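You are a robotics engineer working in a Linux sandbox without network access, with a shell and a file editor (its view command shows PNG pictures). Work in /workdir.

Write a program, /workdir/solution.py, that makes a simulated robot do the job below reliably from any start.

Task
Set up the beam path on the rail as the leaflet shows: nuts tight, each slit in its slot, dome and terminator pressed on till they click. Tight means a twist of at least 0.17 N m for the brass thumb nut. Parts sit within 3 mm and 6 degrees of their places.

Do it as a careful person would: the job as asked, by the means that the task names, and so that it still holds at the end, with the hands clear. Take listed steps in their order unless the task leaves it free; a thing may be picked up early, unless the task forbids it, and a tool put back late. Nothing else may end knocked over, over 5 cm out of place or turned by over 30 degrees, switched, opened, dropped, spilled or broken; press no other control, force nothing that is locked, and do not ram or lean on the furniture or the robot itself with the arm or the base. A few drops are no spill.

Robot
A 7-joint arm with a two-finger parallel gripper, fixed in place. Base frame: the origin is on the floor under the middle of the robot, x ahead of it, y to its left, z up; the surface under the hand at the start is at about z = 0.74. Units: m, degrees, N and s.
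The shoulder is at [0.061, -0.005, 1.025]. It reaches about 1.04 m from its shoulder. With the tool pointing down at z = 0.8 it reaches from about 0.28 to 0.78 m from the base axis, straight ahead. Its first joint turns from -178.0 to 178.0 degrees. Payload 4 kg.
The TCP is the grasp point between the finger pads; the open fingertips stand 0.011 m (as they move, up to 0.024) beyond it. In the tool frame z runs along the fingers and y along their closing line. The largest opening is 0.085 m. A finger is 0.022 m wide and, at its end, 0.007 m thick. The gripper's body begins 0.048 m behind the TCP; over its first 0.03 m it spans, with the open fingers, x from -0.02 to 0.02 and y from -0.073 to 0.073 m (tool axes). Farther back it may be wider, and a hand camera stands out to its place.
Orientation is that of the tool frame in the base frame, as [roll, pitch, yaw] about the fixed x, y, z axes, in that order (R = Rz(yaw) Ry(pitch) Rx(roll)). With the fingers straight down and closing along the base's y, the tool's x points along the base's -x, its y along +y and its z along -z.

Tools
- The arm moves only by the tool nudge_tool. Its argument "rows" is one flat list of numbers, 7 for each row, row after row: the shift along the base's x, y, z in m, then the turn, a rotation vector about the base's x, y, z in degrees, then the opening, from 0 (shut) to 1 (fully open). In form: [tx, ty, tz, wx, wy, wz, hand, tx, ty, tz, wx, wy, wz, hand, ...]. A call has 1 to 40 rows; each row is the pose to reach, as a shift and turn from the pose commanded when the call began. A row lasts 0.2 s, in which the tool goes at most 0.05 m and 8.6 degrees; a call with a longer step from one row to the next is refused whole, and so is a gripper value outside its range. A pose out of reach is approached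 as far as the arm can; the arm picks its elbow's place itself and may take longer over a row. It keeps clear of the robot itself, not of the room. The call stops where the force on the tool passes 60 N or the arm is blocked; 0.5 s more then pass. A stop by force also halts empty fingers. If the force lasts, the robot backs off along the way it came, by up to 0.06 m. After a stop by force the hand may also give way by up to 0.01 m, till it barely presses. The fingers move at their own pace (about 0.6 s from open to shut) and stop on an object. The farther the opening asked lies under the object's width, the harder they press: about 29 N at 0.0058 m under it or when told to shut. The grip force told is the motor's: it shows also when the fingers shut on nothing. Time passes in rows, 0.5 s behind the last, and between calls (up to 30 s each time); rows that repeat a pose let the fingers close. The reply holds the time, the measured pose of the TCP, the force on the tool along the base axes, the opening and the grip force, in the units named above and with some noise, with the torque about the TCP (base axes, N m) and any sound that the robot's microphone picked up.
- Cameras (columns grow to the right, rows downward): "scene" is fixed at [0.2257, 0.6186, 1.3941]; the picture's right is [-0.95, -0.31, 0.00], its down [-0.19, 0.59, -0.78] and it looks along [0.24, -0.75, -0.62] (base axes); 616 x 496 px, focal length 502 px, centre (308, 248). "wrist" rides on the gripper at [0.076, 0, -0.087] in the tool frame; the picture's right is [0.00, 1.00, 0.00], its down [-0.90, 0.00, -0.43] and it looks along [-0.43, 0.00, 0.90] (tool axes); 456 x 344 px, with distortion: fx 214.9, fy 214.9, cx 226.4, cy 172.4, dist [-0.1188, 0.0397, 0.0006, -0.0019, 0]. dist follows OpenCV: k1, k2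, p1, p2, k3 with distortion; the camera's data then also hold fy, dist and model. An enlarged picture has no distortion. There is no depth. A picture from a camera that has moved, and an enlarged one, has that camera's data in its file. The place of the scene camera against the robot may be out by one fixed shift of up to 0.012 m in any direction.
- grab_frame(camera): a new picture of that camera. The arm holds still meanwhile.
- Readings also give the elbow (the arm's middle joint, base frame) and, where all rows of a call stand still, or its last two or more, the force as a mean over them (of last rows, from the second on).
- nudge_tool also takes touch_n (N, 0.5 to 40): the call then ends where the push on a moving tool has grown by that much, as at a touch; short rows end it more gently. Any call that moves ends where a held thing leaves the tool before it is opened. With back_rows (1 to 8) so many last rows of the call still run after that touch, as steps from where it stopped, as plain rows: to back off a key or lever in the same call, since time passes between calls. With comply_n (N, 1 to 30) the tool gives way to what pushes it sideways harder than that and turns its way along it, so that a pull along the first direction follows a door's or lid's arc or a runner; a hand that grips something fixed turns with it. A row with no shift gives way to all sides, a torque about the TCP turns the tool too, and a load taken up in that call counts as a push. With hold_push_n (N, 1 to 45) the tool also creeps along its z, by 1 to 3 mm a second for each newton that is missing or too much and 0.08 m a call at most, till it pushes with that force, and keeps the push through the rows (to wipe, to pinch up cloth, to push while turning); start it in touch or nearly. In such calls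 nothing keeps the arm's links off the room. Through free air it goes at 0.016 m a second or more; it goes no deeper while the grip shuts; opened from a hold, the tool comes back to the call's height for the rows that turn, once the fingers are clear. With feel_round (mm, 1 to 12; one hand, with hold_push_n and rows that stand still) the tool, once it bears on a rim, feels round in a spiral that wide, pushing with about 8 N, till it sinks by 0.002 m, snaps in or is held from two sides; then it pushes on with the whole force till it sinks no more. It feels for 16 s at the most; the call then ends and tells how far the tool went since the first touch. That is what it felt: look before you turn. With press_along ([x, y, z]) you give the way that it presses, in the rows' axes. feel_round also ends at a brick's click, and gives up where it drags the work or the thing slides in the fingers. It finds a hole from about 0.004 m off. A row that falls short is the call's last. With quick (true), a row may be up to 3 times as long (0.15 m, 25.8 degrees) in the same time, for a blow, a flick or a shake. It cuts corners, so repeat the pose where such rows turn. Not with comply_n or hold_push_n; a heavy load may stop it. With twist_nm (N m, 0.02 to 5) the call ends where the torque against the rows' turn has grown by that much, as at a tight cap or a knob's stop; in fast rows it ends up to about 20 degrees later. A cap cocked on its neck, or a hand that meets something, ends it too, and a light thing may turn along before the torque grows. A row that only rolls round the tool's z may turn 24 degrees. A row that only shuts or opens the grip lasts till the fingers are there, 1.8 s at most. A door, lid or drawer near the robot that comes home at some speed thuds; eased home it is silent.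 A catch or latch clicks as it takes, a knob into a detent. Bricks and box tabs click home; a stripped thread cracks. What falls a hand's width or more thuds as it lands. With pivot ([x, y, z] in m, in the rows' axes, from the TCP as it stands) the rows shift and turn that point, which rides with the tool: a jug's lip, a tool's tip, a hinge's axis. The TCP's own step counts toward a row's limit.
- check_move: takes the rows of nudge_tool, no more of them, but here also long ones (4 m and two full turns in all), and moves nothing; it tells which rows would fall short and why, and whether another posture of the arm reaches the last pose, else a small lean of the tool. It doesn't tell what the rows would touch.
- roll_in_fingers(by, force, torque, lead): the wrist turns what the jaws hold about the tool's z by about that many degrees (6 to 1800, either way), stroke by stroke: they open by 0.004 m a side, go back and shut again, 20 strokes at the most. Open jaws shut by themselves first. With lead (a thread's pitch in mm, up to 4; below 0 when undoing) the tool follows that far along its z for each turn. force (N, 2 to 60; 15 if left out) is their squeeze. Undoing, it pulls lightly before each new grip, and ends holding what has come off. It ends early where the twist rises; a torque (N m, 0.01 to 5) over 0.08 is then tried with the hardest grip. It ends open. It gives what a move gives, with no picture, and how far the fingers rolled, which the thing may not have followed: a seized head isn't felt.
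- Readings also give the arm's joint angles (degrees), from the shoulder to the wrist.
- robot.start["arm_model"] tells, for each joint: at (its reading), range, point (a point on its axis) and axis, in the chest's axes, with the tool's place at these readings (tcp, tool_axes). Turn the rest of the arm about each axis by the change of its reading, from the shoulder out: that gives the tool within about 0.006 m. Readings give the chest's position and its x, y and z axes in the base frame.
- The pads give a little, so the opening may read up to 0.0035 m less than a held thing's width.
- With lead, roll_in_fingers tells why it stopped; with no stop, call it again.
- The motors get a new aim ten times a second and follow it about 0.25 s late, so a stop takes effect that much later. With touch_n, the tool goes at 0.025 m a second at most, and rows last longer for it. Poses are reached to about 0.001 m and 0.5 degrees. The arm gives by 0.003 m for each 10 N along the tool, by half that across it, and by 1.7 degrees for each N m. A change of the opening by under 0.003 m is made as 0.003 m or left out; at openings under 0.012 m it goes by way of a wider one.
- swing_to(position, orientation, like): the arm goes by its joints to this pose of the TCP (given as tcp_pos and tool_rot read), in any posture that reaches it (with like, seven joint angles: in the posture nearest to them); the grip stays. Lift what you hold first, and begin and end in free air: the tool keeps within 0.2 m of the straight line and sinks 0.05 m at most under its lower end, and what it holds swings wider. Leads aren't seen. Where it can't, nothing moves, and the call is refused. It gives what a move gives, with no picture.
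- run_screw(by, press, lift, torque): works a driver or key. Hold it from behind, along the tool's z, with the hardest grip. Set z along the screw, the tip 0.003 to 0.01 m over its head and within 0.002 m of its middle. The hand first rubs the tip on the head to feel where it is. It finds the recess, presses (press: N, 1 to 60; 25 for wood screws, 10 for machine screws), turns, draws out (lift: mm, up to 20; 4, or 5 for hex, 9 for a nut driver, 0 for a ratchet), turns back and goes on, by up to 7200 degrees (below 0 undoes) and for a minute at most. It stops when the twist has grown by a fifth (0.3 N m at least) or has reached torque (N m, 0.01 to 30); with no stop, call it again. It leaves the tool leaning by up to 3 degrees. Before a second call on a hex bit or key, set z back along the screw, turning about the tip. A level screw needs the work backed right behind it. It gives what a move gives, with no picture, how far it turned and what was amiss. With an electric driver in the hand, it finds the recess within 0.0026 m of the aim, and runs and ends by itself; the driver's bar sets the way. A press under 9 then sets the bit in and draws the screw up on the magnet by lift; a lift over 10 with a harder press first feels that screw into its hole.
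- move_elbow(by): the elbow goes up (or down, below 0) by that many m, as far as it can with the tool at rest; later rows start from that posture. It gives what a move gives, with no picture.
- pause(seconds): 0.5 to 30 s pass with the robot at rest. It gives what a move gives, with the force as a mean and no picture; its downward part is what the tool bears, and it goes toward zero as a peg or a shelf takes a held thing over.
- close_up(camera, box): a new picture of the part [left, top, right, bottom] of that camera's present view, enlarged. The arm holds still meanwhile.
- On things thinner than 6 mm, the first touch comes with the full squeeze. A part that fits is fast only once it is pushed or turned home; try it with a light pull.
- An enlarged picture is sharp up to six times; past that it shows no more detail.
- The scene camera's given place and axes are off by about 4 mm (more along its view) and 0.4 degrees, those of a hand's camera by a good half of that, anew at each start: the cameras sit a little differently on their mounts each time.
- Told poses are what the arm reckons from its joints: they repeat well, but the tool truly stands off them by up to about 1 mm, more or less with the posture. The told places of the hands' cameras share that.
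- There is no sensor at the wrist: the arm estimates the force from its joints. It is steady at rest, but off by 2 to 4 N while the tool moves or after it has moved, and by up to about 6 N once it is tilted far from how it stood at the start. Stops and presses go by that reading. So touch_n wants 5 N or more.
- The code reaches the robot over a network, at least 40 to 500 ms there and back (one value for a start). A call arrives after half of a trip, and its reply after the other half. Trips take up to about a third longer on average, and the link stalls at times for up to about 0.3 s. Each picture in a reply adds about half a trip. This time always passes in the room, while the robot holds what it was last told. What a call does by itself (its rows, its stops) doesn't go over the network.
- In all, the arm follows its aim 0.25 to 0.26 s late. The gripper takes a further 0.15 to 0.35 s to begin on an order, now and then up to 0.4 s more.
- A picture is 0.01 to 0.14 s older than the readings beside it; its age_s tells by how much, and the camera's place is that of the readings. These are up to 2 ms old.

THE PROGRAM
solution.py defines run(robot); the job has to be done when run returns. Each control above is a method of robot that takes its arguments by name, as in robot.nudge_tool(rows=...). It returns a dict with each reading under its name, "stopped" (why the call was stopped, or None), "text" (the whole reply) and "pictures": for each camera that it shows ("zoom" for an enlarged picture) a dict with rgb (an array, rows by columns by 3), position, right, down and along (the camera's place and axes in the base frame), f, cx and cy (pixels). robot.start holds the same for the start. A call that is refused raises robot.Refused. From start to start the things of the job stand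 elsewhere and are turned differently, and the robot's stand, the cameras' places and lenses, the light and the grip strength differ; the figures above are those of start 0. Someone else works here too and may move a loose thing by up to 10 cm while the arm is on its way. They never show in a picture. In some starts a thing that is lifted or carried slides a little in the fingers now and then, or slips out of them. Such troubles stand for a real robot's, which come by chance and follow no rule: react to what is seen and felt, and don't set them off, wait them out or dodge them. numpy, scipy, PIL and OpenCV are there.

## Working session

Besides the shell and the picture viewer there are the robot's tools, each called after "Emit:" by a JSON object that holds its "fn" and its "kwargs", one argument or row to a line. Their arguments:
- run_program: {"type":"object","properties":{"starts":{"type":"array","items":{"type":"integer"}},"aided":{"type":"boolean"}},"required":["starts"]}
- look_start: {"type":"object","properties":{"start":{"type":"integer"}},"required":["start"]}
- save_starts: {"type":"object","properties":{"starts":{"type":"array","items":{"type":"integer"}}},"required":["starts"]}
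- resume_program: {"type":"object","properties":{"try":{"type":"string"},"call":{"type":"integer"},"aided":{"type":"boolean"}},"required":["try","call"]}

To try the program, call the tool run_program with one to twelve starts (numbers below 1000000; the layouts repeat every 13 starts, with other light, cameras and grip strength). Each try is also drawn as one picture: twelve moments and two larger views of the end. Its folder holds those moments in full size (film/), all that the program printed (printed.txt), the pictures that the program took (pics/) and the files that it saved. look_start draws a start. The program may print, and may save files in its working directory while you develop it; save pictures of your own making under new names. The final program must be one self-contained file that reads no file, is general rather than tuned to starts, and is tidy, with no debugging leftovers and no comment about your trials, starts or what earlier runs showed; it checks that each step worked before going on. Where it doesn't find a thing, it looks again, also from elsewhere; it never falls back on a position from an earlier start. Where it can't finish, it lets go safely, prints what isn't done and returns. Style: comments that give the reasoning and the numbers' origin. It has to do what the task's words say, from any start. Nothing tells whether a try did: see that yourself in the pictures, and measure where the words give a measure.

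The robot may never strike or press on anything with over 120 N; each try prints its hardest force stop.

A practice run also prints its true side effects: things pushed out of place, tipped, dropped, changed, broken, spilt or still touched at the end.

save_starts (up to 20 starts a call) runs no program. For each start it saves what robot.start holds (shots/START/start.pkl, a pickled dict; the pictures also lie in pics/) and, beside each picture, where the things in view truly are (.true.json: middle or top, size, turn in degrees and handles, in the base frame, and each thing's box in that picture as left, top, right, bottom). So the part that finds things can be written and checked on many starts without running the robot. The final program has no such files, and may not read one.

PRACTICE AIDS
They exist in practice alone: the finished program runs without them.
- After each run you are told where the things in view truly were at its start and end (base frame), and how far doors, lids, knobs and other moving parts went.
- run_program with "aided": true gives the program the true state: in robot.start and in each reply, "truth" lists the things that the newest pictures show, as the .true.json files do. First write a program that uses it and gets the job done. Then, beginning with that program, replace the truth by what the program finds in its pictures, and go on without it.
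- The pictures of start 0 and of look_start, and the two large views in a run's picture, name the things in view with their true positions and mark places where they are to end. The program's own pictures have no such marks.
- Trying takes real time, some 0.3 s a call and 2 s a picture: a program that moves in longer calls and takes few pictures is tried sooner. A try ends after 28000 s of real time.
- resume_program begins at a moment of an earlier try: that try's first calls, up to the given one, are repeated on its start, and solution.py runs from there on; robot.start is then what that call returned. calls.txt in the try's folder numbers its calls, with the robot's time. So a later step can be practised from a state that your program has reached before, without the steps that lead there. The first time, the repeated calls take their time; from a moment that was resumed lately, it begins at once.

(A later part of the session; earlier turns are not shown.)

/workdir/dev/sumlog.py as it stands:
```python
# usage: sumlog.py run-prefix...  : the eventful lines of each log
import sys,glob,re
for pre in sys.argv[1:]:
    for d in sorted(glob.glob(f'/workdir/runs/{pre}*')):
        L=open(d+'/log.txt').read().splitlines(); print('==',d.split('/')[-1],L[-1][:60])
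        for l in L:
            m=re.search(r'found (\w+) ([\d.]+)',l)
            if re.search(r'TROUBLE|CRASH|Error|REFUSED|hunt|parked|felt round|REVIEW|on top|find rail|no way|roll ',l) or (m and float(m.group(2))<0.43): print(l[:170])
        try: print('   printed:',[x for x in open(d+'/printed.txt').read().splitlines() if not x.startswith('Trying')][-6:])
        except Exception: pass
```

Emit:
{"fn": "run_program", "kwargs": {
  "starts": [52,54,59]
}}

```text
start 52: the program ran to its end; ended at 1557 s after 525 calls; force stops 0; side effects: none; picture: runs/019_start52/film.png
truly, at the start (base frame, m): alignment rail middle [0.577, -0.126, 0.788], turned -94.0 degrees; silver slit holder middle [0.43, 0.26, 0.772], turned -90.0 degrees; sample stage middle [0.439, 0.157, 0.762], turned -90.0 degrees; teal slit holder middle [0.58, 0.26, 0.772], turned -90.0 degrees; strip detector middle [0.58, 0.156, 0.783], turned -90.0 degrees; brass scatter screen middle [0.523, 0.208, 0.774], turned -90.0 degrees; orange foil cassette middle [0.573, -0.379, 0.763], turned 19.0 degrees; red divergence slit middle [0.59, -0.487, 0.755], turned -125.0 degrees; yellow beam mask middle [0.502, -0.559, 0.771], turned -111.0 degrees; blue guard slit middle [0.651, -0.422, 0.763], turned -134.0 degrees; green receiving slit middle [0.549, -0.564, 0.771], turned -172.0 degrees; white beta filter middle [0.609, -0.435, 0.763], turned 134.0 degrees; purple attenuator middle [0.477, -0.49, 0.774], turned -90.0 degrees; orange foil cassette middle [0.477, -0.45, 0.774], turned -90.0 degrees; pink powder mount middle [0.441, -0.355, 0.751], turned -71.0 degrees; brass thumb nut middle [0.331, -0.424, 0.749], turned -72.0 degrees
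truly, at the end (base frame, m): alignment rail middle [0.577, -0.125, 0.788], turned -94.0 degrees; silver slit holder middle [0.587, -0.023, 0.784], turned -94.0 degrees; sample stage middle [0.59, -0.121, 0.774], turned -94.0 degrees; teal slit holder middle [0.575, -0.217, 0.784], turned -94.0 degrees; strip detector middle [0.569, -0.309, 0.795], turned -94.0 degrees; brass scatter screen middle [0.614, -0.122, 0.794], turned -94.0 degrees; orange foil cassette middle [0.587, -0.251, 0.803], turned 87.0 degrees; red divergence slit middle [0.603, -0.015, 0.803], turned -94.0 degrees; yellow beam mask middle [0.601, -0.038, 0.803], turned 86.0 degrees; blue guard slit middle [0.599, -0.062, 0.803], turned -95.0 degrees; green receiving slit middle [0.592, -0.179, 0.803], turned 86.0 degrees; white beta filter middle [0.591, -0.202, 0.803], turned 86.0 degrees; purple attenuator middle [0.589, -0.226, 0.803], turned -94.0 degrees; orange foil cassette middle [0.605, 0.009, 0.803], turned -94.0 degrees; pink powder mount middle [0.596, -0.12, 0.791], turned -63.0 degrees; brass thumb nut middle [0.525, -0.303, 0.775], turned -66.0 degrees
The beam path is set up.

start 54: the program ran to its end; ended at 1399 s after 514 calls; force stops 0; side effects: none; picture: runs/019_start54/film.png
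truly, at the start (base frame, m): alignment rail middle [0.504, -0.11, 0.788], turned -92.0 degrees; silver slit holder middle [0.382, 0.267, 0.772], turned -86.0 degrees; sample stage middle [0.399, 0.165, 0.762], turned -86.0 degrees; teal slit holder middle [0.532, 0.279, 0.772], turned -86.0 degrees; strip detector middle [0.539, 0.175, 0.783], turned -86.0 degrees; brass scatter screen middle [0.479, 0.222, 0.774], turned -86.0 degrees; orange foil cassette middle [0.603, -0.416, 0.763], turned -80.0 degrees; red divergence slit middle [0.562, -0.469, 0.763], turned 86.0 degrees; yellow beam mask middle [0.283, -0.357, 0.763], turned 117.0 degrees; blue guard slit middle [0.504, -0.374, 0.771], turned 35.0 degrees; green receiving slit middle [0.383, -0.565, 0.771], turned -66.0 degrees; white beta filter middle [0.549, -0.496, 0.763], turned 78.0 degrees; purple attenuator middle [0.538, -0.432, 0.763], turned 161.0 degrees; orange foil cassette middle [0.427, -0.45, 0.774], turned -90.0 degrees; pink powder mount middle [0.376, -0.387, 0.755], turned 165.0 degrees; brass thumb nut middle [0.293, -0.394, 0.755], turned -85.0 degrees
truly, at the end (base frame, m): alignment rail middle [0.504, -0.11, 0.788], turned -92.0 degrees; silver slit holder middle [0.51, -0.008, 0.784], turned -92.0 degrees; sample stage middle [0.516, -0.105, 0.774], turned -92.0 degrees; teal slit holder middle [0.503, -0.202, 0.784], turned -92.0 degrees; strip detector middle [0.501, -0.294, 0.795], turned -92.0 degrees; brass scatter screen middle [0.541, -0.106, 0.794], turned -92.0 degrees; orange foil cassette middle [0.526, 0.025, 0.803], turned -92.0 degrees; red divergence slit middle [0.525, 0.0, 0.803], turned 89.0 degrees; yellow beam mask middle [0.524, -0.023, 0.803],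 turned 89.0 degrees; blue guard slit middle [0.524, -0.047, 0.803], turned -92.0 degrees; green receiving slit middle [0.52, -0.164, 0.803], turned -92.0 degrees; white beta filter middle [0.519, -0.187, 0.803], turned 88.0 degrees; purple attenuator middle [0.517, -0.211, 0.803], turned 88.0 degrees; orange foil cassette middle [0.517, -0.236, 0.803], turned -92.0 degrees; pink powder mount middle [0.522, -0.105, 0.791], turned 66.0 degrees; brass thumb nut middle [0.467, -0.006, 0.775], turned 22.0 degrees
Trying again: the silver part has slid too far in the fingers.
Trying again: the silver part slipped out of the fingers.
The beam path is set up.

start 59: the program ran to its end; ended at 1838 s after 693 calls; force stops 0; side effects: none; picture: runs/019_start59/film.png
truly, at the start (base frame, m): alignment rail middle [0.449, 0.438, 0.788], turned -41.0 degrees; silver slit holder middle [0.077, 0.606, 0.772], turned -47.0 degrees; sample stage middle [0.153, 0.537, 0.762], turned -47.0 degrees; teal slit holder middle [0.187, 0.708, 0.772], turned -47.0 degrees; strip detector middle [0.257, 0.632, 0.783], turned -47.0 degrees; brass scatter screen middle [0.18, 0.631, 0.774], turned -47.0 degrees; orange foil cassette middle [0.548, 0.198, 0.755], turned -136.0 degrees; red divergence slit middle [0.733, 0.231, 0.763], turned -52.0 degrees; yellow beam mask middle [0.763, 0.056, 0.744], turned -48.0 degrees; blue guard slit middle [0.631, 0.193, 0.774], turned -45.0 degrees; green receiving slit middle [0.589, -0.022, 0.771], turned -52.0 degrees; white beta filter middle [0.685, 0.228, 0.763], turned 157.0 degrees; purple attenuator middle [0.624, 0.119, 0.773], turned 122.0 degrees; orange foil cassette middle [0.722, 0.275, 0.763], turned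 106.0 degrees; pink powder mount middle [0.555, 0.11, 0.755], turned -45.0 degrees; brass thumb nut middle [0.502, 0.132, 0.749], turned 85.0 degrees
truly, at the end (base frame, m): alignment rail middle [0.449, 0.438, 0.788], turned -41.0 degrees; silver slit holder middle [0.372, 0.506, 0.784], turned -40.0 degrees; sample stage middle [0.452, 0.451, 0.774], turned -40.0 degrees; teal slit holder middle [0.52, 0.381, 0.784], turned -41.0 degrees; strip detector middle [0.591, 0.321, 0.795], turned -40.0 degrees; brass scatter screen middle [0.18, 0.631, 0.774], turned -47.0 degrees; orange foil cassette middle [0.555, 0.371, 0.803], turned 139.0 degrees; red divergence slit middle [0.375, 0.524, 0.803], turned 140.0 degrees; yellow beam mask middle [0.394, 0.508, 0.803], turned 140.0 degrees; blue guard slit middle [0.411, 0.493, 0.803], turned 139.0 degrees; green receiving slit middle [0.5, 0.417, 0.803], turned -41.0 degrees; white beta filter middle [0.518, 0.402, 0.803], turned 140.0 degrees; purple attenuator middle [0.536, 0.387, 0.803], turned 139.0 degrees; orange foil cassette middle [0.357, 0.539, 0.803], turned 139.0 degrees; pink powder mount middle [0.566, 0.09, 0.766], turned 24.0 degrees; brass thumb nut middle [0.56, 0.29, 0.775], turned 148.0 degrees
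Trying again: the yellow part slipped out of the fingers.
Trying again: the powder part slipped out of the fingers.
Stopped: the powder part is nowhere to be seen.
Not done: the powder part on the stage.
Not done: the dome part on the rail.
Not done: the screen part on the stage.
Not done: the terminator part on the detector.
```

```bash
cd /workdir; python3 dev/sumlog.py 019 | cut -c1-210
```

```text
== 019_start52 [525 2372s] END
[161 598s]   roll 2293  ; fingers rolled: 20.0 ; strokes: 1 -54.9
[165 637s]   roll 2441  ; fingers rolled: 20.0 ; strokes: 2 -54.6
[169 673s]   roll 2589  ; fingers rolled: 1.0 ; strokes: 2 ; stopped: the twist at the wrist rose to the torque asked for -75.5
[197 928s]   roll 2145  ; fingers rolled: 1.0 ; strokes: 2 ; stopped: the twist at the wrist rose to the torque asked for -67.2
[225 1202s]   roll 2293  ; fingers rolled: 2.0 ; strokes: 2 ; stopped: the twist at the wrist rose to the torque asked for -71.1
[255 1509s]   roll 2268  ; fingers rolled: 20.0 ; strokes: 1 19.9
[259 1535s]   roll 2331  ; fingers rolled: 20.0 ; strokes: 1 20.1
[263 1573s]   roll 2394  ; fingers rolled: 1.0 ; strokes: 2 ; stopped: the twist at the wrist rose to the torque asked for 20.2
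[293 1697s]   parked at [ 0.4 -0.  -0.8] [1.7 0.7 4.9]
   printed: ['The beam path is set up.']
== 019_start54 [514 2181s] END
[70 195s] TROUBLE the silver part has slid too far in the fingers
[71 212s] TROUBLE the silver part slipped out of the fingers
[71 212s] hunt silver [ 0.51  -0.011  0.814]
[86 229s] found silver 0.38 [ 0.509 -0.009  0.783] tilt 0
[168 622s]   roll 2293  ; fingers rolled: 2.0 ; strokes: 2 ; stopped: the twist at the wrist rose to the torque asked for -69.1
[197 876s]   roll 2145  ; fingers rolled: 20.0 ; strokes: 2 -55.8
[201 911s]   roll 2293  ; fingers rolled: 0.0 ; strokes: 2 ; stopped: the twist at the wrist rose to the torque asked for -75.1
[230 1157s]   roll 2293  ; fingers rolled: 20.0 ; strokes: 1 -54.9
[234 1197s]   roll 2441  ; fingers rolled: 1.0 ; strokes: 2 ; stopped: the twist at the wrist rose to the torque asked for -75
[263 1501s]   roll 2268  ; fingers rolled: 2.0 ; strokes: 2 ; stopped: the twist at the wrist rose to the torque asked for 8.8
   printed: ['The beam path is set up.']
== 019_start59 [693 2543s] END
[62 125s] found screen 0.356 [0.179 0.63  0.775] tilt 2
[62 160s] found dome 0.38 [0.429 0.254 0.753] tilt 0
[173 620s]   roll 2293  ; fingers rolled: 20.0 ; strokes: 1 -55.2
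[177 649s]   roll 2441  ; fingers rolled: 20.0 ; strokes: 1 -55.3
[181 684s]   roll 2589  ; fingers rolled: 1.0 ; strokes: 2 ; stopped: the twist at the wrist rose to the torque asked for -72.9
[208 916s]   roll 2070  ; fingers rolled: 20.0 ; strokes: 1 -55
[212 959s]   roll 2213  ; fingers rolled: 2.0 ; strokes: 2 ; stopped: the twist at the wrist rose to the torque asked for -70.6
[247 1286s]   roll 2314  ; fingers rolled: 2.0 ; strokes: 2 ; stopped: the twist at the wrist rose to the torque asked for -7.2
[278 1637s]   roll 2305  ; fingers rolled: 2.0 ; strokes: 2 ; stopped: the twist at the wrist rose to the torque asked for -7.2
[331 1845s]   parked at [0.1 0.2 0.4] [-1.1  1.5  2.1]
[343 1872s] TROUBLE the yellow part slipped out of the fingers
[343 1872s] hunt yellow [0.36  0.411 0.856]
[453 2180s] hunt orange [0.722 0.275 0.763]
[496 2280s] TROUBLE the powder part slipped out of the fingers
[496 2280s] hunt powder [0.554 0.109 0.832]
[512 2303s] hunt powder [ 0.678 -0.024  0.74 ]
[527 2321s] hunt powder [0.39  0.192 0.74 ]
[542 2340s] hunt powder [0.554 0.109 0.832]
[548 2352s] hunt powder [0.66  0.264 0.74 ]
[565 2373s] hunt powder [0.372 0.372 0.74 ]
[580 2392s] hunt powder [0.588 0.444 0.74 ]
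[596 2412s] hunt powder [ 0.732 -0.204  0.74 ]
[612 2431s] hunt powder [0.192 0.336 0.74 ]
[628 2458s] hunt powder [0.444 0.57  0.74 ]
[645 2482s] hunt powder [0.21  0.516 0.74 ]
[661 2500s] hunt powder [0.03  0.498 0.74 ]
[676 2519s] hunt powder [0.354 0.768 0.74 ]
[676 2519s] hunt powder [0.554 0.109 0.832]
   printed: ['Stopped: the powder part is nowhere to be seen.', 'Not done: the powder part on the stage.', 'Not done: the dome part on the rail.', 'Not done: the screen part on the stage.', 'Not done: the termi
```

View /workdir/runs/019_start59/film.png

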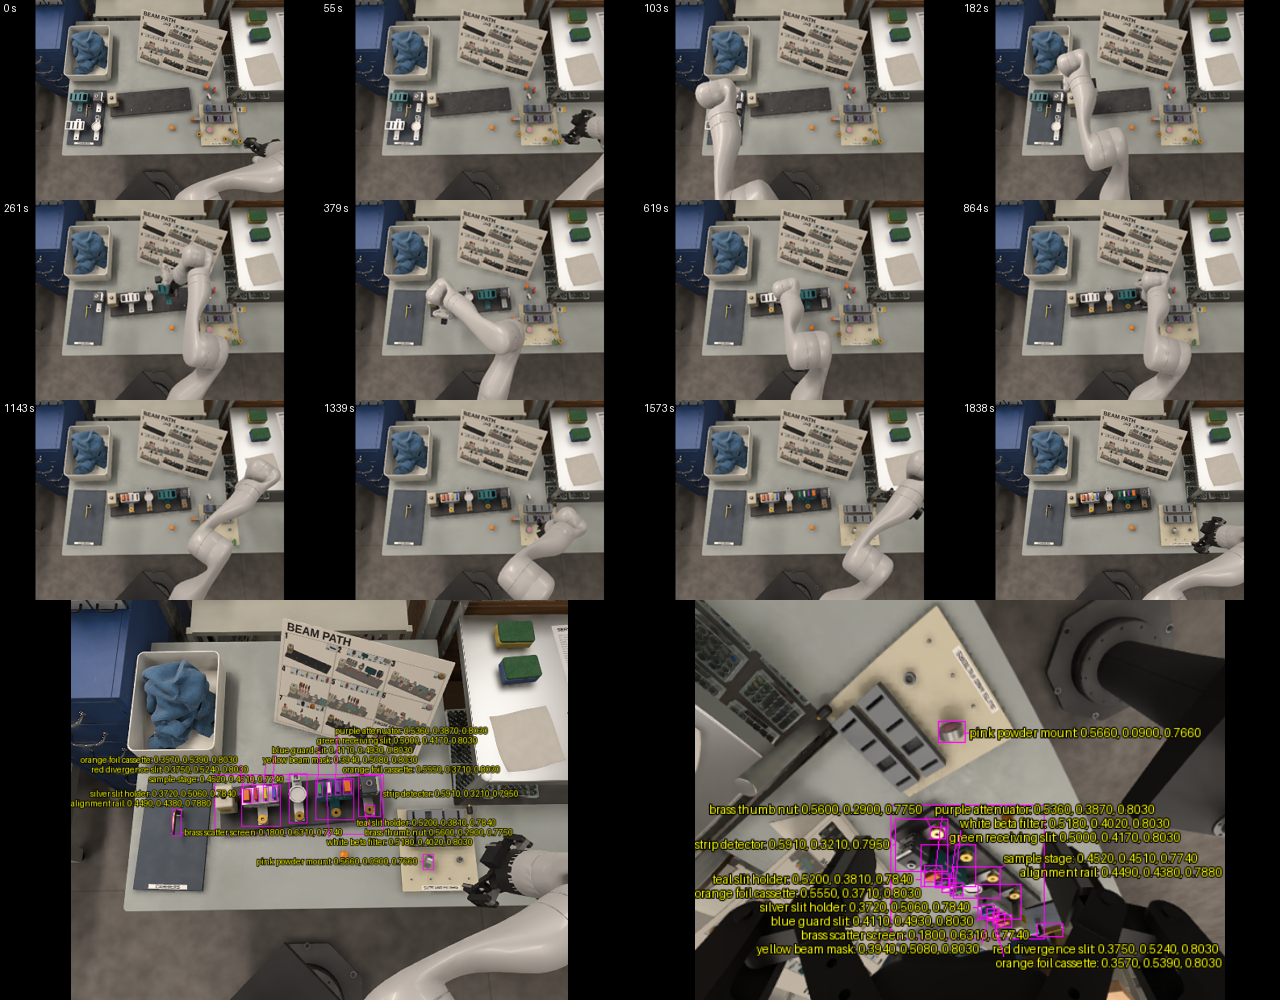

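```bash
cd /workdir && awk -F'[][ ]' '$2>=62 && $2<=90' runs/019_start54/log.txt | cut -c1-200; sed -n '64,72p' runs/019_start54/calls.log | sed 's/; joint angles.*chest axes: \[\[[^;]*\]\]//' | cut -c1-420; echo; awk -F'[][ ]' '($2>=333 && $2<=362)||($2>=488 && $2<=512)' runs/019_start59/log.txt | cut -c1-200;  sed -n '340,343p;493,496p' runs/019_start59/calls.log | sed 's/; joint angles.*chest axes: \[\[[^;]*\]\]//' | cut -c1-420
```

```text
[62 175s]   at grasp: touched False [ 0.1 -0.1  0.3] 0.239 joints [ 31.7  36.8  -9.8 107.9  10.   36.1  46.5] force [-0.8  0.4  0.4]
[63 177s]   width 44 of 44 force [-2.  -0.1  1.1]
[64 178s]   held silver support 0.82 0.82  change in tool [-0.3  0.7  0.4] [-0.1 -0.   0. ]
[67 191s]   held silver support 0.78 0.78  change in tool [0.  0.  0.1] [ 0.  -0.1  0. ]
[68 192s] rail support 0.66 moved [ 0.  -0.9 -0.3] 0.0975
[70 195s]   held silver support 0.17 0.30 SLID change in tool [-2.3 -0.1  0.2] [-0.2  0.6 -0.1]
[70 195s] TROUBLE the silver part has slid too far in the fingers
[71 212s] TROUBLE the silver part slipped out of the fingers
[71 212s] STATE silver
[71 212s] hunt silver [ 0.51  -0.011  0.814]
[86 228s] confirm stage was 0.608 now 0.473 moved [-0.3  0.3  0. ] 0.5
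[86 229s]   candidates [('silver', 0.61)]
[86 229s] found silver 0.38 [ 0.509 -0.009  0.783] tilt 0
[86 229s]     sits? silver [-1.1  0.  -0.1] 0.258
[86 229s]     sits? silver [-1.1  0.  -0.1] 0.258
[86 229s] STATE stage
[86 230s] take stage cost 2.04 lean in part 0 lean 0 tip [ 0.  0. 11.] 47.4 59.4
[88 236s] confirm stage was 0.608 now 0.678 moved [ 0.9 -1.2 -0.2] 0.391
[90 241s]   at grasp: touched False [-0.2  0.1  0.3] 0.178 joints [ 30.8  34.8   7.7 118.4  -9.9  27.4 -11.6] force [-0.5  0.  -0.1]
64 close_up {'camera': 'wrist', 'box': [71.2, 106.9, 328.5, 301.1]} | 
65 nudge_tool {'rows': 8, 'touch_n': 15} | clock: 128.7 ; tcp_pos: [0.3974, 0.2689, 0.8212] ; tool_rot: [-179.9, 0.0, 94.1] ; force: [-1.6, 0.3, -5.8] ; moment: [-0.04, -0.26, -0.13] ; grip_width: 0.044 ; grasp_force: 35.8 
66 nudge_tool {'rows': 24} | clock: 134.3 ; tcp_pos: [0.5242, -0.008, 0.9123] ; tool_rot: [-180.0, -0.2, 87.9] ; force: [-1.0, -0.2, -4.5] ; moment: [0.0, -0.23, -0.01] ; grip_width: 0.044 ; grasp_force: 35.6 
67 close_up {'camera': 'wrist', 'box': [72.8, 107.3, 329.4, 300.9]} | 
68 close_up {'camera': 'wrist', 'box': [103.7, 71.4, 347.4, 255.2]} | 
69 nudge_tool {'rows': 5} | clock: 136.6 ; tcp_pos: [0.5247, -0.009, 0.8386] ; tool_rot: [179.9, -0.1, 88.0] ; force: [0.2, -0.4, -1.2] ; moment: [0.08, -0.05, 0.03] ; grip_width: 0.0444 ; grasp_force: 0.1 
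70 close_up {'camera': 'wrist', 'box': [72.8, 107.3, 329.3, 300.8]} | 
71 nudge_tool {'rows': 26} | clock: 146.5 ; tcp_pos: [0.5244, -0.0089, 0.8425] ; tool_rot: [179.8, -0.1, 88.0] ; force: [-1.8, -0.3, -1.6] ; moment: [0.12, -0.22, -0.04] ; grip_width: 0.0 ; grasp_force: 26.0  ; stopped in row 1: the held thing left the tool; the commanded pose is now the measured one
72 nudge_tool {'rows': 8} | clock: 148.8 ; tcp_pos: [0.5117, 0.0646, 1.0215] ; tool_rot: [177.4, 13.6, 79.9] ; force: [-1.1, 0.3, -1.4] ; moment: [-0.03, -0.19, -0.12] ; grip_width: 0.0852 ; grasp_force: 0.0 

[334 1848s] confirm yellow was 0.43 now 0.654 moved [ 0.3 -0.1 -0.1] 0.721
[334 1848s] STATE yellow
[334 1849s] take yellow cost 7.66 lean in part 45 lean 40 tip [ 5.3  0.  36.9] 30 42
[337 1853s] confirm yellow was 0.43 now 0.485 moved [-0.6  0.5  0.2] 0.235
[339 1858s]   at grasp: touched False [ 0.2 -0.  -0.1] 0.225 joints [ 28.8  54.6   8.8  93.2 -41.6  67.7 -24.1] force [-0.2  0.7  1.5]
[340 1861s]   width 30.1 of 30 force [-0.3  0.7  1.7]
[341 1861s]   held yellow support 0.86 0.86  change in tool [ 0.2  0.1 -0.3] [ 0.1 -0.   0.5]
[343 1872s] TROUBLE the yellow part slipped out of the fingers
[343 1872s] STATE yellow
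[343 1872s] hunt yellow [0.36  0.411 0.856]
[359 1895s] confirm dome was 0.788 now 0.795 moved [-0.3  0.2  0.4] 0.4
[359 1897s]   candidates [('orange', 0.74)]
[359 1898s]   candidates [('yellow', 0.75)]
[359 1899s]   candidates [('orange', 0.74)]
[359 1899s] found yellow 0.752 [0.466 0.374 0.763] tilt 85
[359 1899s] STATE yellow
[359 1899s] take yellow cost 8 lean in part 45 lean 40 tip [ 3.1 -0.  39. ] 30 42
[361 1908s] confirm yellow was 0.752 now 0.769 moved [-0.   0.5  0. ] 0.293
[490 2267s] confirm powder was 0.761 now 0.715 moved [-0.5 -0.4  0.1] 0.696
[492 2271s]   at grasp: touched False [ 0.   0.6 -0.1] 0.195 joints [ 7.5 45.7 -8.  93.2  9.  41.7  9.5] force [-1.8  1.   2.4]
[493 2273s]   width 35.3 of 35 force [-1.4  1.2  2.2]
[494 2274s]   held powder support 0.92 0.92  change in tool [ 0.1  0.3 -0.2] [ 0.1  0.3 -0. ]
[496 2280s] TROUBLE the powder part slipped out of the fingers
[496 2280s] STATE powder
[496 2280s] hunt powder [0.554 0.109 0.832]
[512 2303s] hunt powder [ 0.678 -0.024  0.74 ]
340 nudge_tool {'rows': 1} | clock: 1201.9 ; tcp_pos: [0.3568, 0.3058, 0.7683] ; tool_rot: [179.8, 40.2, -30.7] ; force: [-0.3, 0.7, 1.7] ; mean force: [-0.25, 0.7, 1.62] ; moment: [-0.2, -0.24, 0.27] ; grip_width: 0.0301 ; grasp_force: 39.1 
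341 close_up {'camera': 'wrist', 'box': [169.6, 157.8, 282.6, 243.1]} | 
342 nudge_tool {'rows': 8, 'touch_n': 15} | clock: 1204.8 ; tcp_pos: [0.3565, 0.3057, 0.7902] ; tool_rot: [179.8, 40.2, -30.7] ; force: [0.3, 0.8, -0.7] ; moment: [-0.23, -0.06, 0.24] ; grip_width: 0.0301 ; grasp_force: 39.3 
343 nudge_tool {'rows': 34} | clock: 1210.2 ; tcp_pos: [0.3837, 0.4016, 0.884] ; tool_rot: [-137.8, -1.7, 55.7] ; force: [-0.5, 0.3, 1.2] ; moment: [-0.2, -0.35, 0.3] ; grip_width: 0.0 ; grasp_force: 28.3  ; stopped in row 24: the held thing left the tool; the commanded pose is now the measured one
493 nudge_tool {'rows': 1} | clock: 1535.0 ; tcp_pos: [0.5541, 0.1092, 0.7757] ; tool_rot: [179.8, 0.1, 29.4] ; force: [-1.4, 1.2, 2.2] ; mean force: [-1.61, 1.09, 2.45] ; moment: [-0.09, -0.18, 0.02] ; grip_width: 0.0353 ; grasp_force: 38.9 
494 close_up {'camera': 'wrist', 'box': [178.2, 170.2, 275.9, 243.9]} | 
495 nudge_tool {'rows': 8, 'touch_n': 15} | clock: 1538.0 ; tcp_pos: [0.554, 0.1089, 0.7978] ; tool_rot: [179.8, 0.1, 29.3] ; force: [-1.5, 1.3, 0.8] ; moment: [-0.28, -0.2, -0.02] ; grip_width: 0.0353 ; grasp_force: 38.9 
496 nudge_tool {'rows': 23} | clock: 1539.7 ; tcp_pos: [0.554, 0.1097, 0.8527] ; tool_rot: [179.8, 0.0, 29.3] ; force: [-2.1, 0.1, 1.4] ; moment: [-0.04, -0.42, -0.08] ; grip_width: 0.0 ; grasp_force: 31.4  ; stopped in row 5: the held thing left the tool; the commanded pose is now the measured one
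```

```bash
cd /workdir && for s in 52 54 59; do echo == $s; grep "  held" runs/019_start$s/log.txt | awk '{print}' | grep -n "SLID" | cut -c1-150; done; ls runs/019_start54/o0[67]* runs/019_start59/o3[34]* runs/019_start59/o49*
```

```text
== 52
48:[419 2060s]   held orange support 0.74 0.81 SLID change in tool [-0.6 -0.1  0.9] [-0.2 -1.1  0.2]
56:[474 2219s]   held screen support 0.59 0.73 SLID change in tool [0.8 0.4 1.7] [-0.1  1.5  0.3]
== 54
3:[70 195s]   held silver support 0.17 0.30 SLID change in tool [-2.3 -0.1  0.2] [-0.2  0.6 -0.1]
5:[95 256s]   held stage support 0.57 0.65 SLID change in tool [-0.3  0.2  1.1] [ 0.1 -0.6 -4.2]
26:[275 1531s]   held orange support 0.58 0.71 SLID change in tool [1.1 0.1 2.9] [ 0.   3.7 -0.1]
27:[278 1535s]   held orange support 0.63 0.71 SLID change in tool [-1.3  0.1  0.9] [ 0.2 -3.3 -0.1]
35:[332 1691s]   held blue support 0.52 0.76 SLID change in tool [ 0.8 -0.1  3. ] [-0.  -0.1 -0. ]
47:[406 1904s]   held orange support 0.69 0.85 SLID change in tool [ 0.4 -0.4  3. ] [ 0.2 -0.5  0.3]
== 59
37:[388 1994s]   held blue support 0.73 0.81 SLID change in tool [-0.8  0.1  0.2] [ 0.5 -2.1  0.1]
runs/019_start54/o060_21_confirm.jpg
runs/019_start54/o064_22_held.jpg
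runs/019_start54/o067_23_held.jpg
runs/019_start54/o068_24_over.jpg
runs/019_start54/o070_25_held.jpg
runs/019_start59/o334_93_confirm.jpg
runs/019_start59/o337_94_confirm.jpg
runs/019_start59/o341_95_held.jpg
runs/019_start59/o490_41_confirm.jpg
runs/019_start59/o494_42_held.jpg
```

```bash
cd /workdir && cat dev/src/b_models.py && sed -n 1,225p dev/src/d_find.py
```

```text
# ------------------------------------------------------------------ the hand

def fingertip(opening):
    """How far (mm) the tips stand beyond the TCP: they swing on 57.5 mm links, 11 mm when open."""
    return 11.0 + math.sqrt(57.5 ** 2 - (opening / 2 - 5.5) ** 2) - 44.0


@functools.cache
def hand_shape(opening, in_sight=False):
    """The gripper, its camera and the wrist in the tool frame, at an opening in whole mm; or only what the camera sees of them."""
    h, tip = opening / 2, fingertip(opening)
    links = [  # half width, outline (y, z): pad, its backing, knuckle, inner link, outer link
        (11.0, [(h, tip), (h + 7, tip), (h + 7, tip - 38), (h, tip - 38)]),
        (9.0, [(h + 7, tip - 9), (h + 14, tip - 12), (h + 14, tip - 40), (h + 7, tip - 40)]),
        (13.5, [(h + 1, tip - 37), (h + 14, tip - 34), (h + 31, tip - 45), (h + 30, tip - 56), (h + 2, tip - 49)]),
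        (19.5, [(h + 2, tip - 42), (h + 9, tip - 38), (h + 14, tip - 46), (19, -80), (8, -76)]),
        (19.5, [(h + 19, tip - 50), (h + 27, tip - 45), (h + 32, tip - 51), (60 + h / 4, -86), (56, -96), (28, -88)])]
    solids = [[(x, side * y, z) for x in (-half, half) for y, z in outline]
              for side in (1, -1) for half, outline in links]
    solids.append(turned([(36, -62), (44, -80), (44, -140)], sides=12) * [0.88, 1, 1])     # the body
    if not in_sight:                        # the camera, its plug, its bracket and the wrist
        solids += [block(62, 96, -15, 15, -125, -91), block(-58, -36, -22, 22, -135, -83),
                   block(30, 75, -47, 47, -185, -146), turned([(41, -140), (48, -350)], sides=12)]
    return Shape([("dark", corners) for corners in solids], spacing=12)


def hand_at(tool, opening, in_sight=False):
    return Thing("hand", hand_shape(int(round(opening)), in_sight), tool)


# ------------------------------------------------------------------ the job's parts
# All sizes are in mm, measured by fitting these models to close pictures from several sides.
# On the rail and its carriers x runs from the tube to the detector, and y from the studs to the pins.

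TABLE = 0.740
STUD_Y, PIN_Y, FOOT = -58.4, 31.1, 8.0
STATIONS = {"silver": -103.1, "stage": -5.8, "teal": 91.6, "detector": 181.6}
SLOTS = (-33.6, -8.5, 15.0, 38.7)           # of the silver holder; the teal one is its mirror image
SOCKET_Y, LAMP_X, RAIL_HEIGHT = 48.1, -192.8, 19.5
WINDOWS = {"orange": 14.0, "red": 0.6, "yellow": 8.0, "blue": 1.0, "green": 6.0, "white": 12.0, "purple": 10.0}


def slit_shape(colour):
    """A steel plate with a dark window, under a coloured cap. The orange cassettes are thicker."""
    plate, cap = (7.95, 8.0) if colour == "orange" else (2.0, 4.5)
    half = WINDOWS[colour] / 2
    window = [[(side * plate, y, 16 + z) for y, z in ((-10, -half), (10, -half), (10, half), (-10, half))] for side in (1, -1)]
    return Shape([(colour, block(-cap, cap, -15, 15, 32.1, 46, 1.3)), ("grey", block(-plate, plate, -14.8, 14.8, 0.2, 32.1))],
                 patches=[("dark" if half > 1 else "grey", w, (side, 0, 0)) for w, side in zip(window, (1, -1))])


def carrier_shape(colour, solids, lines, hollows, foot_end=40.0):
    holes = [(circle(3.7, FOOT, 0, y, 12), UP, 0.0) for y in (STUD_Y, PIN_Y)]
    return Shape([(colour, block(-13, 13, -70, foot_end, 0, FOOT))] + solids, holes + lines, 3.0, hollows=hollows)


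def holder_shape(colour, mirror):
    lines, hollows = [], []
    for k, x in enumerate(np.multiply(SLOTS, mirror)):
        half = 3.7 if k else 9.8
        lines += mouth(oblong(x, 0, half, 16.9, 48), oblong(x, 0, half - 1.2, 15.7, 46.8))
        hollows.append(block(x - half, x + half, -16.9, 16.9, FOOT, 52))
    return carrier_shape(colour, [(colour, block(-48, 48, -22, 22, FOOT, 48))], lines, hollows)


def stage_shape():
    solids = [("bright", turned([(23.7, 19.5), (23.7, 29)], sides=32)), ("bright", turned([(9, FOOT), (9, 19.5)], sides=8)),
              ("bright", block(-8.8, 8.8, SOCKET_Y - 8.8, SOCKET_Y + 8.8, FOOT, 27))]
    lines = (mouth(circle(20.1, 29, sides=32), circle(18.6, 27.5, sides=32))
             + mouth(oblong(0, SOCKET_Y, 6.9, 6.9, 27), oblong(0, SOCKET_Y, 5.9, 5.9, 26)))
    hollows = [turned([(20.1, 22), (20.1, 33)]), block(-6.9, 6.9, SOCKET_Y - 6.9, SOCKET_Y + 6.9, FOOT, 31)]
    return carrier_shape("bright", solids, lines, hollows, foot_end=57.5)


def detector_shape():
    solids = [("grey", block(-20.5, 20, -23, 23, FOOT, 62, 3)), ("grey", block(20, 25.8, -20, 20, 16, 58)),
              ("grey", turned([(7.9, 62), (7.9, 70)]))]
    return carrier_shape("bright", solids, mouth(circle(5.4, 70), circle(4.4, 69)), [turned([(5.4, 60), (5.4, 74)])])


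def rail_shape():
    """Its origin lies in the top face, under the beam."""
    solids = [("dark", block(-217.5, 217.5, -80, 44.5, -16, 0)), ("cream", block(-216.2, -169.8, -30, 30, -4, 70, 5)),
              ("brass", turned([(11, 0), (11, 3), (7, 8)], sides=12)[:, ::-1] + [-170, 0, 35]),
              ("dark", turned([(8.4, 70), (8.4, 76.5), (7, 78)], LAMP_X, 0, 16)),
              ("grey", turned([(4, 78), (4, 83), (1.5, 86)], LAMP_X, 0, 12))]
    for x in STATIONS.values():
        solids += [("grey", turned([(2.7, 0), (2.7, 16), (2, 16.6)], x, STUD_Y, 12)),
                   ("grey", turned([(2.9, 0), (2.9, 7.7), (1.5, 10.2)], x, PIN_Y, 12))]
    return Shape(solids, spacing=4.0)


def tray_shape():
    """The cream tray: two racks, four pegs for the nuts and a ring for the terminator."""
    solids = [("cream", block(-109.8, 109.8, -99.4, 99.4, 0, 8)), ("grey", turned([(8, 8), (8, 15.8)], -30.3, -55.2, 16))]
    solids += [("grey", turned([(2.3, 8), (2.3, 16.7)], -76.2, y, 10)) for y in (-74.3, -24.6, 25.1, 74.8)]
    lines, hollows = [(circle(4.8, 15.8, -30.3, -55.2, 12), UP, 0.0)], [turned([(4.8, 8), (4.8, 20)], -30.3, -55.2, 12)]
    for x in (26.6, 82.6):
        solids.append(("grey", block(x - 20.9, x + 20.9, -76, 76, 8, 24.5)))
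        for y, half in ((59.7, 2.6), (19.9, 8.7), (-19.9, 2.6), (-59.7, 2.6)):
            lines.append((oblong(x, y, 15.7, half, 24.5), UP, 0.0))
            hollows.append(block(x - 15.7, x + 15.7, y - half, y + half, 10, 28))
    return Shape(solids, lines, 3.0, hollows=hollows)


def leaflet_shape():
    """The sheet leans back by 29 degrees. Its drawings of the rail tell it from other pale things."""
    R = turn((0, 1, 0), 29.2)
    drawings = [("dark", [(-74, 26), (-197, 26), (-197, 61), (-74, 61)])]
    for colour, y, z in (("dark", 197, 211), ("grey", 62, 208), ("grey", -74, 211), ("grey", 197, 28), ("dark", 62, 39)):
        drawings.append((colour, [(y, z), (y - 116, z - 19), (y - 124, z + 4), (y - 18, z + 22)]))
    return Shape([("bright", block(0, 2, -210.6, 210.6, 0, 303.5) @ R.T)], spacing=8,
                 patches=[(colour, np.c_[np.zeros(4), corners] @ R.T, -R[:, 0]) for colour, corners in drawings])


SHAPES = {colour: slit_shape(colour) for colour in WINDOWS}
SHAPES.update(
    silver=holder_shape("bright", 1), teal=holder_shape("teal", -1), stage=stage_shape(), detector=detector_shape(),
    rail=rail_shape(), tray=tray_shape(),
    screen=Shape([("dark", block(-5, 5, -5, 5, 0, 50, 0.8)), ("brass", block(-1.4, 1.4, -62, -5, 33, 49))], spacing=2.0),
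    nut=Shape([("brass", turned([(12.4, 5.1), (12.4, 15)], sides=32)), ("brass", turned([(7.3, 0), (7.3, 5.1)]))],
              patches=[("bore", circle(4.2, 15, sides=12), UP), ("bore", circle(4.2, 0, sides=12), -UP)],
              hollows=[turned([(3.5, -3), (3.5, 18)], sides=12)], round_about_z=True),
    powder=Shape([("grey", turned([(17.5, 0), (17.5, 14)], sides=36))], patches=[("pink", circle(11.6, 14), UP)],
                 round_about_z=True),
    dome=Shape([("amber", turned([(12.4, 0), (12.4, 15.3), (11, 20.9), (6.3, 23.6), (0.5, 24.4)], sides=32))],
               [(circle(9, 0), -UP, 0.0)], hollows=[turned([(9, -3), (9, 20)])], round_about_z=True),
    terminator=Shape([("dark", turned([(7, 6.7), (7.6, 7.3), (7.6, 24), (5.8, 25.8)])),
                      ("brass", turned([(3.2, 0), (3.9, 0.7), (3.9, 6.7)], sides=16))], spacing=1.2, round_about_z=True))

# Things to keep clear of. The cart stands in the bench's notch and the basket at its far end; both
# are drawn in the frame of the cream tray, which is fixed to the bench.
SHAPES.update(
    leaflet=leaflet_shape(),
    mat=Shape([("navy", block(-148.8, 148.8, -90.3, 90.3, 0, 8)), ("grey", block(49, 65, -20, -4, 8, 24))], spacing=6,
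              patches=[("bright", oblong(-141, 0, 6, 50, 8), UP)], hollows=[block(50, 64, -19, -5, 8, 28)]),
    easel=Shape([("white", [(x, y, z) for y in (-222, 222) for x, z in ((-12, 0), (143, 280), (175, 280), (260, 0))])], spacing=8),
    cart=Shape([("grey", turned([(14, -30), (14, 160)], 150, -91, 12)), ("grey", block(150, 600, -560, -91, -30, 125))], spacing=8),
    basket=Shape([("white", block(257, 553, 587, 819, 0, 95))], spacing=8))


# ------------------------------------------------------------------ finding the small parts

# The colour that gives each kind of part away; the slits are named after theirs.
MARK = {"nut": "brass", "powder": "pink", "dome": "amber", "terminator": "dark"}


def level_picture(view, image, xs, ys, z):
    """An image of the view, redrawn as a map of the level z (rows along y, columns along x)."""
    T = view.T
    K = np.array([[view.f, 0, view.c[0]], [0, view.f, view.c[1]], [0, 0, 1]])
    grid = np.c_[[xs[1] - xs[0], 0, 0], [0, ys[1] - ys[0], 0], np.array([xs[0], ys[0], z]) - T[:3, 3]]
    H = K @ T[:3, :3].T @ grid
    level = cv2.warpPerspective(image, H, (len(xs), len(ys)), flags=cv2.INTER_LINEAR | cv2.WARP_INVERSE_MAP)
    level[H[2, 0] * np.arange(len(xs)) + H[2, 1] * np.arange(len(ys))[:, None] + H[2, 2] < 0.02] = 0
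    return level


def by_station(views):
    groups = {}
    for view in views:
        groups.setdefault(id(view.shift), []).append(view)
    return list(groups.values())


class Votes:
    """A grid of points over the table, each with how well the stations agree on its colour."""

    def __init__(self, views, low, high, step=2.5 * MM):
        self.stations, self.step = by_station(views), step
        self.xs, self.ys = (np.arange(low[i], high[i], step) for i in (0, 1))
        self.zs = np.arange(low[2], high[2], 2 * step)
        self.points = np.stack(np.meshgrid(self.zs, self.ys, self.xs, indexing="ij")[::-1], -1)
        self.seen_by = self._sum("clear")

    def _sum(self, colour):
        return np.array([sum(np.max([level_picture(v, v.colour(colour), self.xs, self.ys, z) for v in group], 0)
                             for group in self.stations) for z in self.zs])

    def peaks(self, colour, known):
        """The separate spots of a colour that lie in none of the known things, the best first."""
        # Squaring favours what all stations agree on over the streak that one leaves along its rays.
        votes = (self._sum(colour) / np.maximum(self.seen_by, 2)) ** 2
        for thing in known:
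            near = (votes > 0.02) & (np.linalg.norm(self.points - thing.centre, axis=-1) < thing.shape.radius + 0.004)
            votes[near] *= thing.distance(self.points[near]) > 1.5 * MM
        blobs = ndimage.gaussian_filter(votes, (0.8, 1.6, 1.6), mode="constant")
        if colour in ("dark", "white"):     # the floor and the leaflet have these too, but in sheets
            blobs -= 1.2 * ndimage.gaussian_filter(votes, (0.8, 6, 6), mode="nearest")
        while blobs.max() > 0.04:
            spot = self.points.reshape(-1, 3)[blobs.argmax()]
            near = np.nonzero(np.linalg.norm(self.points - spot, axis=-1) < 0.025)
            points = self.points[near]
            blobs[near] *= np.linalg.norm(points - spot, axis=1) > 0.017
            for _ in range(3):
                spot = np.average(points, 0, votes[near] * (np.linalg.norm(points - spot, axis=1) < 0.014) + 1e-9)
            yield spot


def directions(count):
    """Evenly spread unit vectors, from straight up to straight down."""
    z = np.linspace(1, -1, count)
    a = np.arange(count) * np.pi * (3 - 5 ** 0.5)
    return np.c_[np.sqrt(1 - z * z) * np.cos(a), np.sqrt(1 - z * z) * np.sin(a), z]


@functools.cache
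def attitudes(round_about_z):
    """All the ways that a part may lie, some 15 degrees apart; slits are alike after half a turn."""
    rolls = [turn(UP, a) for a in ([0] if round_about_z else range(0, 180, 15))]
    return np.array([rotation_between(UP, d) @ roll for d in directions(180) for roll in rolls])


def closest_views(views, point, radius):
    """From each station the picture that shows the most round a point; the sharper one if several do."""
    best = []
    for group in by_station(views):
        def merit(view):
            room = np.minimum(view.project(point), view.size - view.project(point)).min() * view.pixel_size(point)
            return min(room, radius) - view.pixel_size(point)
        view = max(group, key=merit)
        if view.inside(view.project(point)):
            best.append(view)
    return best


def colour_match(thing, views, others):
    """How well the colours of a thing's surface show in the pictures."""
    shape, got, asked = thing.shape, 0.0, 1e-6
    for colour in set(shape.skin_colours):
        index = np.flatnonzero(shape.skin_colours == colour)
        stride = 1 + len(index) // 80
        points, normals = apply(thing.T, shape.skin[index[::stride]]), shape.skin_normals[index[::stride]] @ thing.T[:3, :3].T
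        for view in views:
            pixels = view.project(points)
            weight = np.maximum(np.sum(normals * unit(view.eye - points), 1), 0) * stride * (0.15 if colour == "grey" else 1)
            weight *= view.clear[view.cells(pixels)] & view.inside(pixels, 0) & ~hidden_by(others, points, view.eye, 0.5 * MM)
            got, asked = got + weight @ view.colour_map(colour)[view.cells(pixels)] / 255, asked + weight.sum()
    return got / asked


def clearance(shape, poses, others):
    """How far (m) each pose stays off the table and other things; below 0, how deep it lies in them."""
    points = apply_each(poses, shape.feelers).reshape(-1, 3)
    gaps = [points[:, 2] - TABLE] + [other.shape.gaps(other.local(points), 5 * MM) for other in others]
    return np.min(gaps, 0).reshape(len(poses), -1).min(1)


def neighbours_of(thing, others):
    return [o for o in others if o is not thing and o.distance(thing.centre[None])[0] < thing.shape.radius + 0.06]


def likeness(thing, views, others):
    """0 to 1: how well edges and colours together bear a pose out."""
    others = neighbours_of(thing, others)
    support, length = edge_support(thing, views, others, 0.45 * MM)
    sunk = min(clearance(thing.shape, thing.T[None], others)[0], 0)
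    return float(support * colour_match(thing, views, others) * length / (length + 30) * np.exp(-(sunk / 0.005) ** 2))


def drawn(weights, count):
    """Indices of so many samples, drawn evenly by their weights, and the weight that each stands for."""
    total = np.cumsum(weights)
    return np.searchsorted(total, (np.arange(count) + 0.5) / count * total[-1]), total[-1] / count


ASPECTS = directions(300)


@functools.cache
def aspects(shape):
    """What shows from each of the ASPECTS: edge samples and their length (mm), surface samples and their area."""
    rows = []
    for way in ASPECTS:
        eye = shape.centre + 0.25 * way
        edges, _ = shape.visible_edges(eye)
        points, across = shape.points[edges] / MM, np.cross(shape.tangents[edges], way)
        length, across = shape.length[edges] * np.linalg.norm(across, axis=1) + 1e-6, unit(across)
        # Edges that fall together in the picture share the credit for the one line that shows there.
        aside, along = (points @ axes.T - np.sum(points * axes, 1) for axes in (across, np.cross(across, way)))
        crowd = np.sum(np.exp(-aside ** 2 / 1.5) * np.maximum(1 - np.abs(along) / length, 0) * (across @ across.T) ** 8, 1)
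        some, length = drawn(length / crowd, 72)
        rows.append((edges[some], length, *drawn(np.maximum(shape.skin_normals @ way, 0) * shape.skin_areas * ~shape.hides(shape.skin, eye), 48)))
    return [np.array(column) for column in zip(*rows)]


class Sight:
    """One view's say on many poses of a shape round a spot, with the known things in the way."""

    def __init__(self, shape, view, spot, others):
        self.shape, self.view, self.scale = shape, view, view.pixel_size(spot)
        colours, self.colour_of = np.unique(shape.skin_colours, return_inverse=True)
        self.colour_maps, self.plain = np.array([view.colour_map(colour) for colour in colours]), shape.skin_colours == "grey"
        self.depth, step = np.full(view.clear.shape, 9.0, np.float32), math.ceil(MM / self.scale)
        low, high = (np.clip(view.project(spot) + side * 1.8 * shape.radius / self.scale, 0, view.size).astype(int) for side in (-1, 1))
        pixels = np.stack(np.meshgrid(*(np.arange(a, b, step) + (step - 1) / 2 for a, b in zip(low, high))), -1)
        rays, part = view.rays(pixels.reshape(-1, 2)), self.depth[low[1]:high[1], low[0]:high[0]]
        for other in others:
            depth = (other.cast(view.eye, rays) * (rays @ view.T[:3, 2]) + 2 * MM).reshape(pixels.shape[:2])
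            np.minimum(part, depth.repeat(step, 0).repeat(step, 1)[:part.shape[0], :part.shape[1]], out=part)
        self.depth *= cv2.erode(np.uint8(view.clear), np.ones((5, 5), np.uint8), borderValue=0)

    def _looked_up(self, points):
        cells = self.view.cells(points[..., :2] / points[..., 2:] * self.view.f + self.view.c)
        return cells, points[..., 2] < self.depth[cells]

    def merit(self, poses, blur):
        """The mm of edge that show, less a toll on all that should; 3 mm² of the right colour count as one more."""
        shape, poses = self.shape, inverse(self.view.T) @ poses
        nearest = np.argmin((apply_each(poses, shape.centre[None]) @ poses[:, :3, :3])[:, 0] @ ASPECTS.T, 1)
        edges, length, skin, area = (column[nearest] for column in aspects(shape))
        points, tangents = apply_each(poses, shape.points[edges]), shape.tangents[edges] @ poses[:, :3, :3].transpose(0, 2, 1)
        cells, shown = self._looked_up(points)
        ways = way_of(tangents[..., :2] - points[..., :2] * tangents[..., 2:] / points[..., 2:])
        merit = length * np.sum(shown * (self.view.edge_maps(blur * MM / self.scale)[(ways, *cells)] / 100 - 0.15), 1)
        cells, shown = self._looked_up(apply_each(poses, shape.skin[skin]))
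        fits = self.colour_maps[(self.colour_of[skin], *cells)] / 255
        fits = np.where(self.plain[skin], (fits - 1) / 2, fits - 0.5)       # grey is everywhere, so it earns nothing
        return merit + 0.3 * area * np.sum(shown * fits, 1)


def mark_of(kind):
    """The middle of a part's telling colour."""
    return SHAPES[kind].skin[SHAPES[kind].skin_colours == MARK.get(kind, kind)].mean(0)


def distinct(poses, scores, shape, most, degrees):
    """The best of the poses that differ by some degrees."""
    kept, least = [], math.cos(math.radians(degrees))
    for k in np.argsort(-scores):
        same = poses[kept, :3, 2] @ poses[k, :3, 2] > least
        if not (same & (shape.round or np.abs(poses[kept, :3, 0] @ poses[k, :3, 0]) > least)).any():
            kept.append(k)
            if len(kept) == most:
                break
    return poses[kept]


def best_pose(kind, spot, views, others, guesses=()):
    """The part whose telling colour lies at a spot, in its likeliest pose."""
    shape, mark, views = SHAPES[kind], mark_of(kind), closest_views(views, spot, 0.03)
    others = [o for o in others if o.distance(spot[None])[0] < 0.08]
    sights = [Sight(shape, view, spot, others) for view in views]
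    resting = np.array([flat_pose(0, 0, TABLE, yaw) @ rest for rest, _ in rests(kind) for yaw in range(0, 360, 10)])

    def upward(poses):
        """Which way is up in the part, folded by its symmetry."""
        x, y, z = poses[:, 2, :3].T
        return np.c_[np.hypot(x, y), z] if shape.round else np.c_[np.abs(x), np.abs(y), z]

    def merit(poses, blur):
        """Beside what the pictures say: a part neither sinks into things nor floats, and mostly lies on one of its faces."""
        gap = clearance(shape, poses, others) / MM
        tipped = np.degrees(np.arccos(np.minimum((upward(poses) @ upward(resting[::36]).T).max(1), 1)))
        return (sum(sight.merit(poses, blur) for sight in sights) * 3 / max(len(sights), 1)
                - 12 / blur * np.maximum(-gap - 0.7, 0) - 6 * np.clip(gap - 1, 0, 4) + 15 / (1 + (tipped / 4) ** 2))

    # The spot's height is its least certain side, so resting poses are also tried on the table, behind it from each view.
    R = np.concatenate([attitudes(shape.round), resting[:, :3, :3]])
    poses, marks = [pose(spot - R @ mark, R), np.reshape(guesses, (-1, 4, 4))], apply_each(resting, mark[None])[:, 0]
    for view in views:
        poses.append(pose(view.on_level(view.project(spot), marks[:, 2:]) - marks, np.tile(np.eye(3), (len(marks), 1, 1))) @ resting)
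    poses = np.concatenate(poses)
    stages = (1, 1.6), (1, 1.6), (0.7, 1.6), (0.7, 0.8), (0.5, 0.8), (0.5, 0.8), (0.35, 0.8), (0.3, 0.5), (0.2, 0.5)
    scatter = Tether(Thing(kind, shape, np.eye(4)), 1.5, 6, pose(mark)).scatter
```

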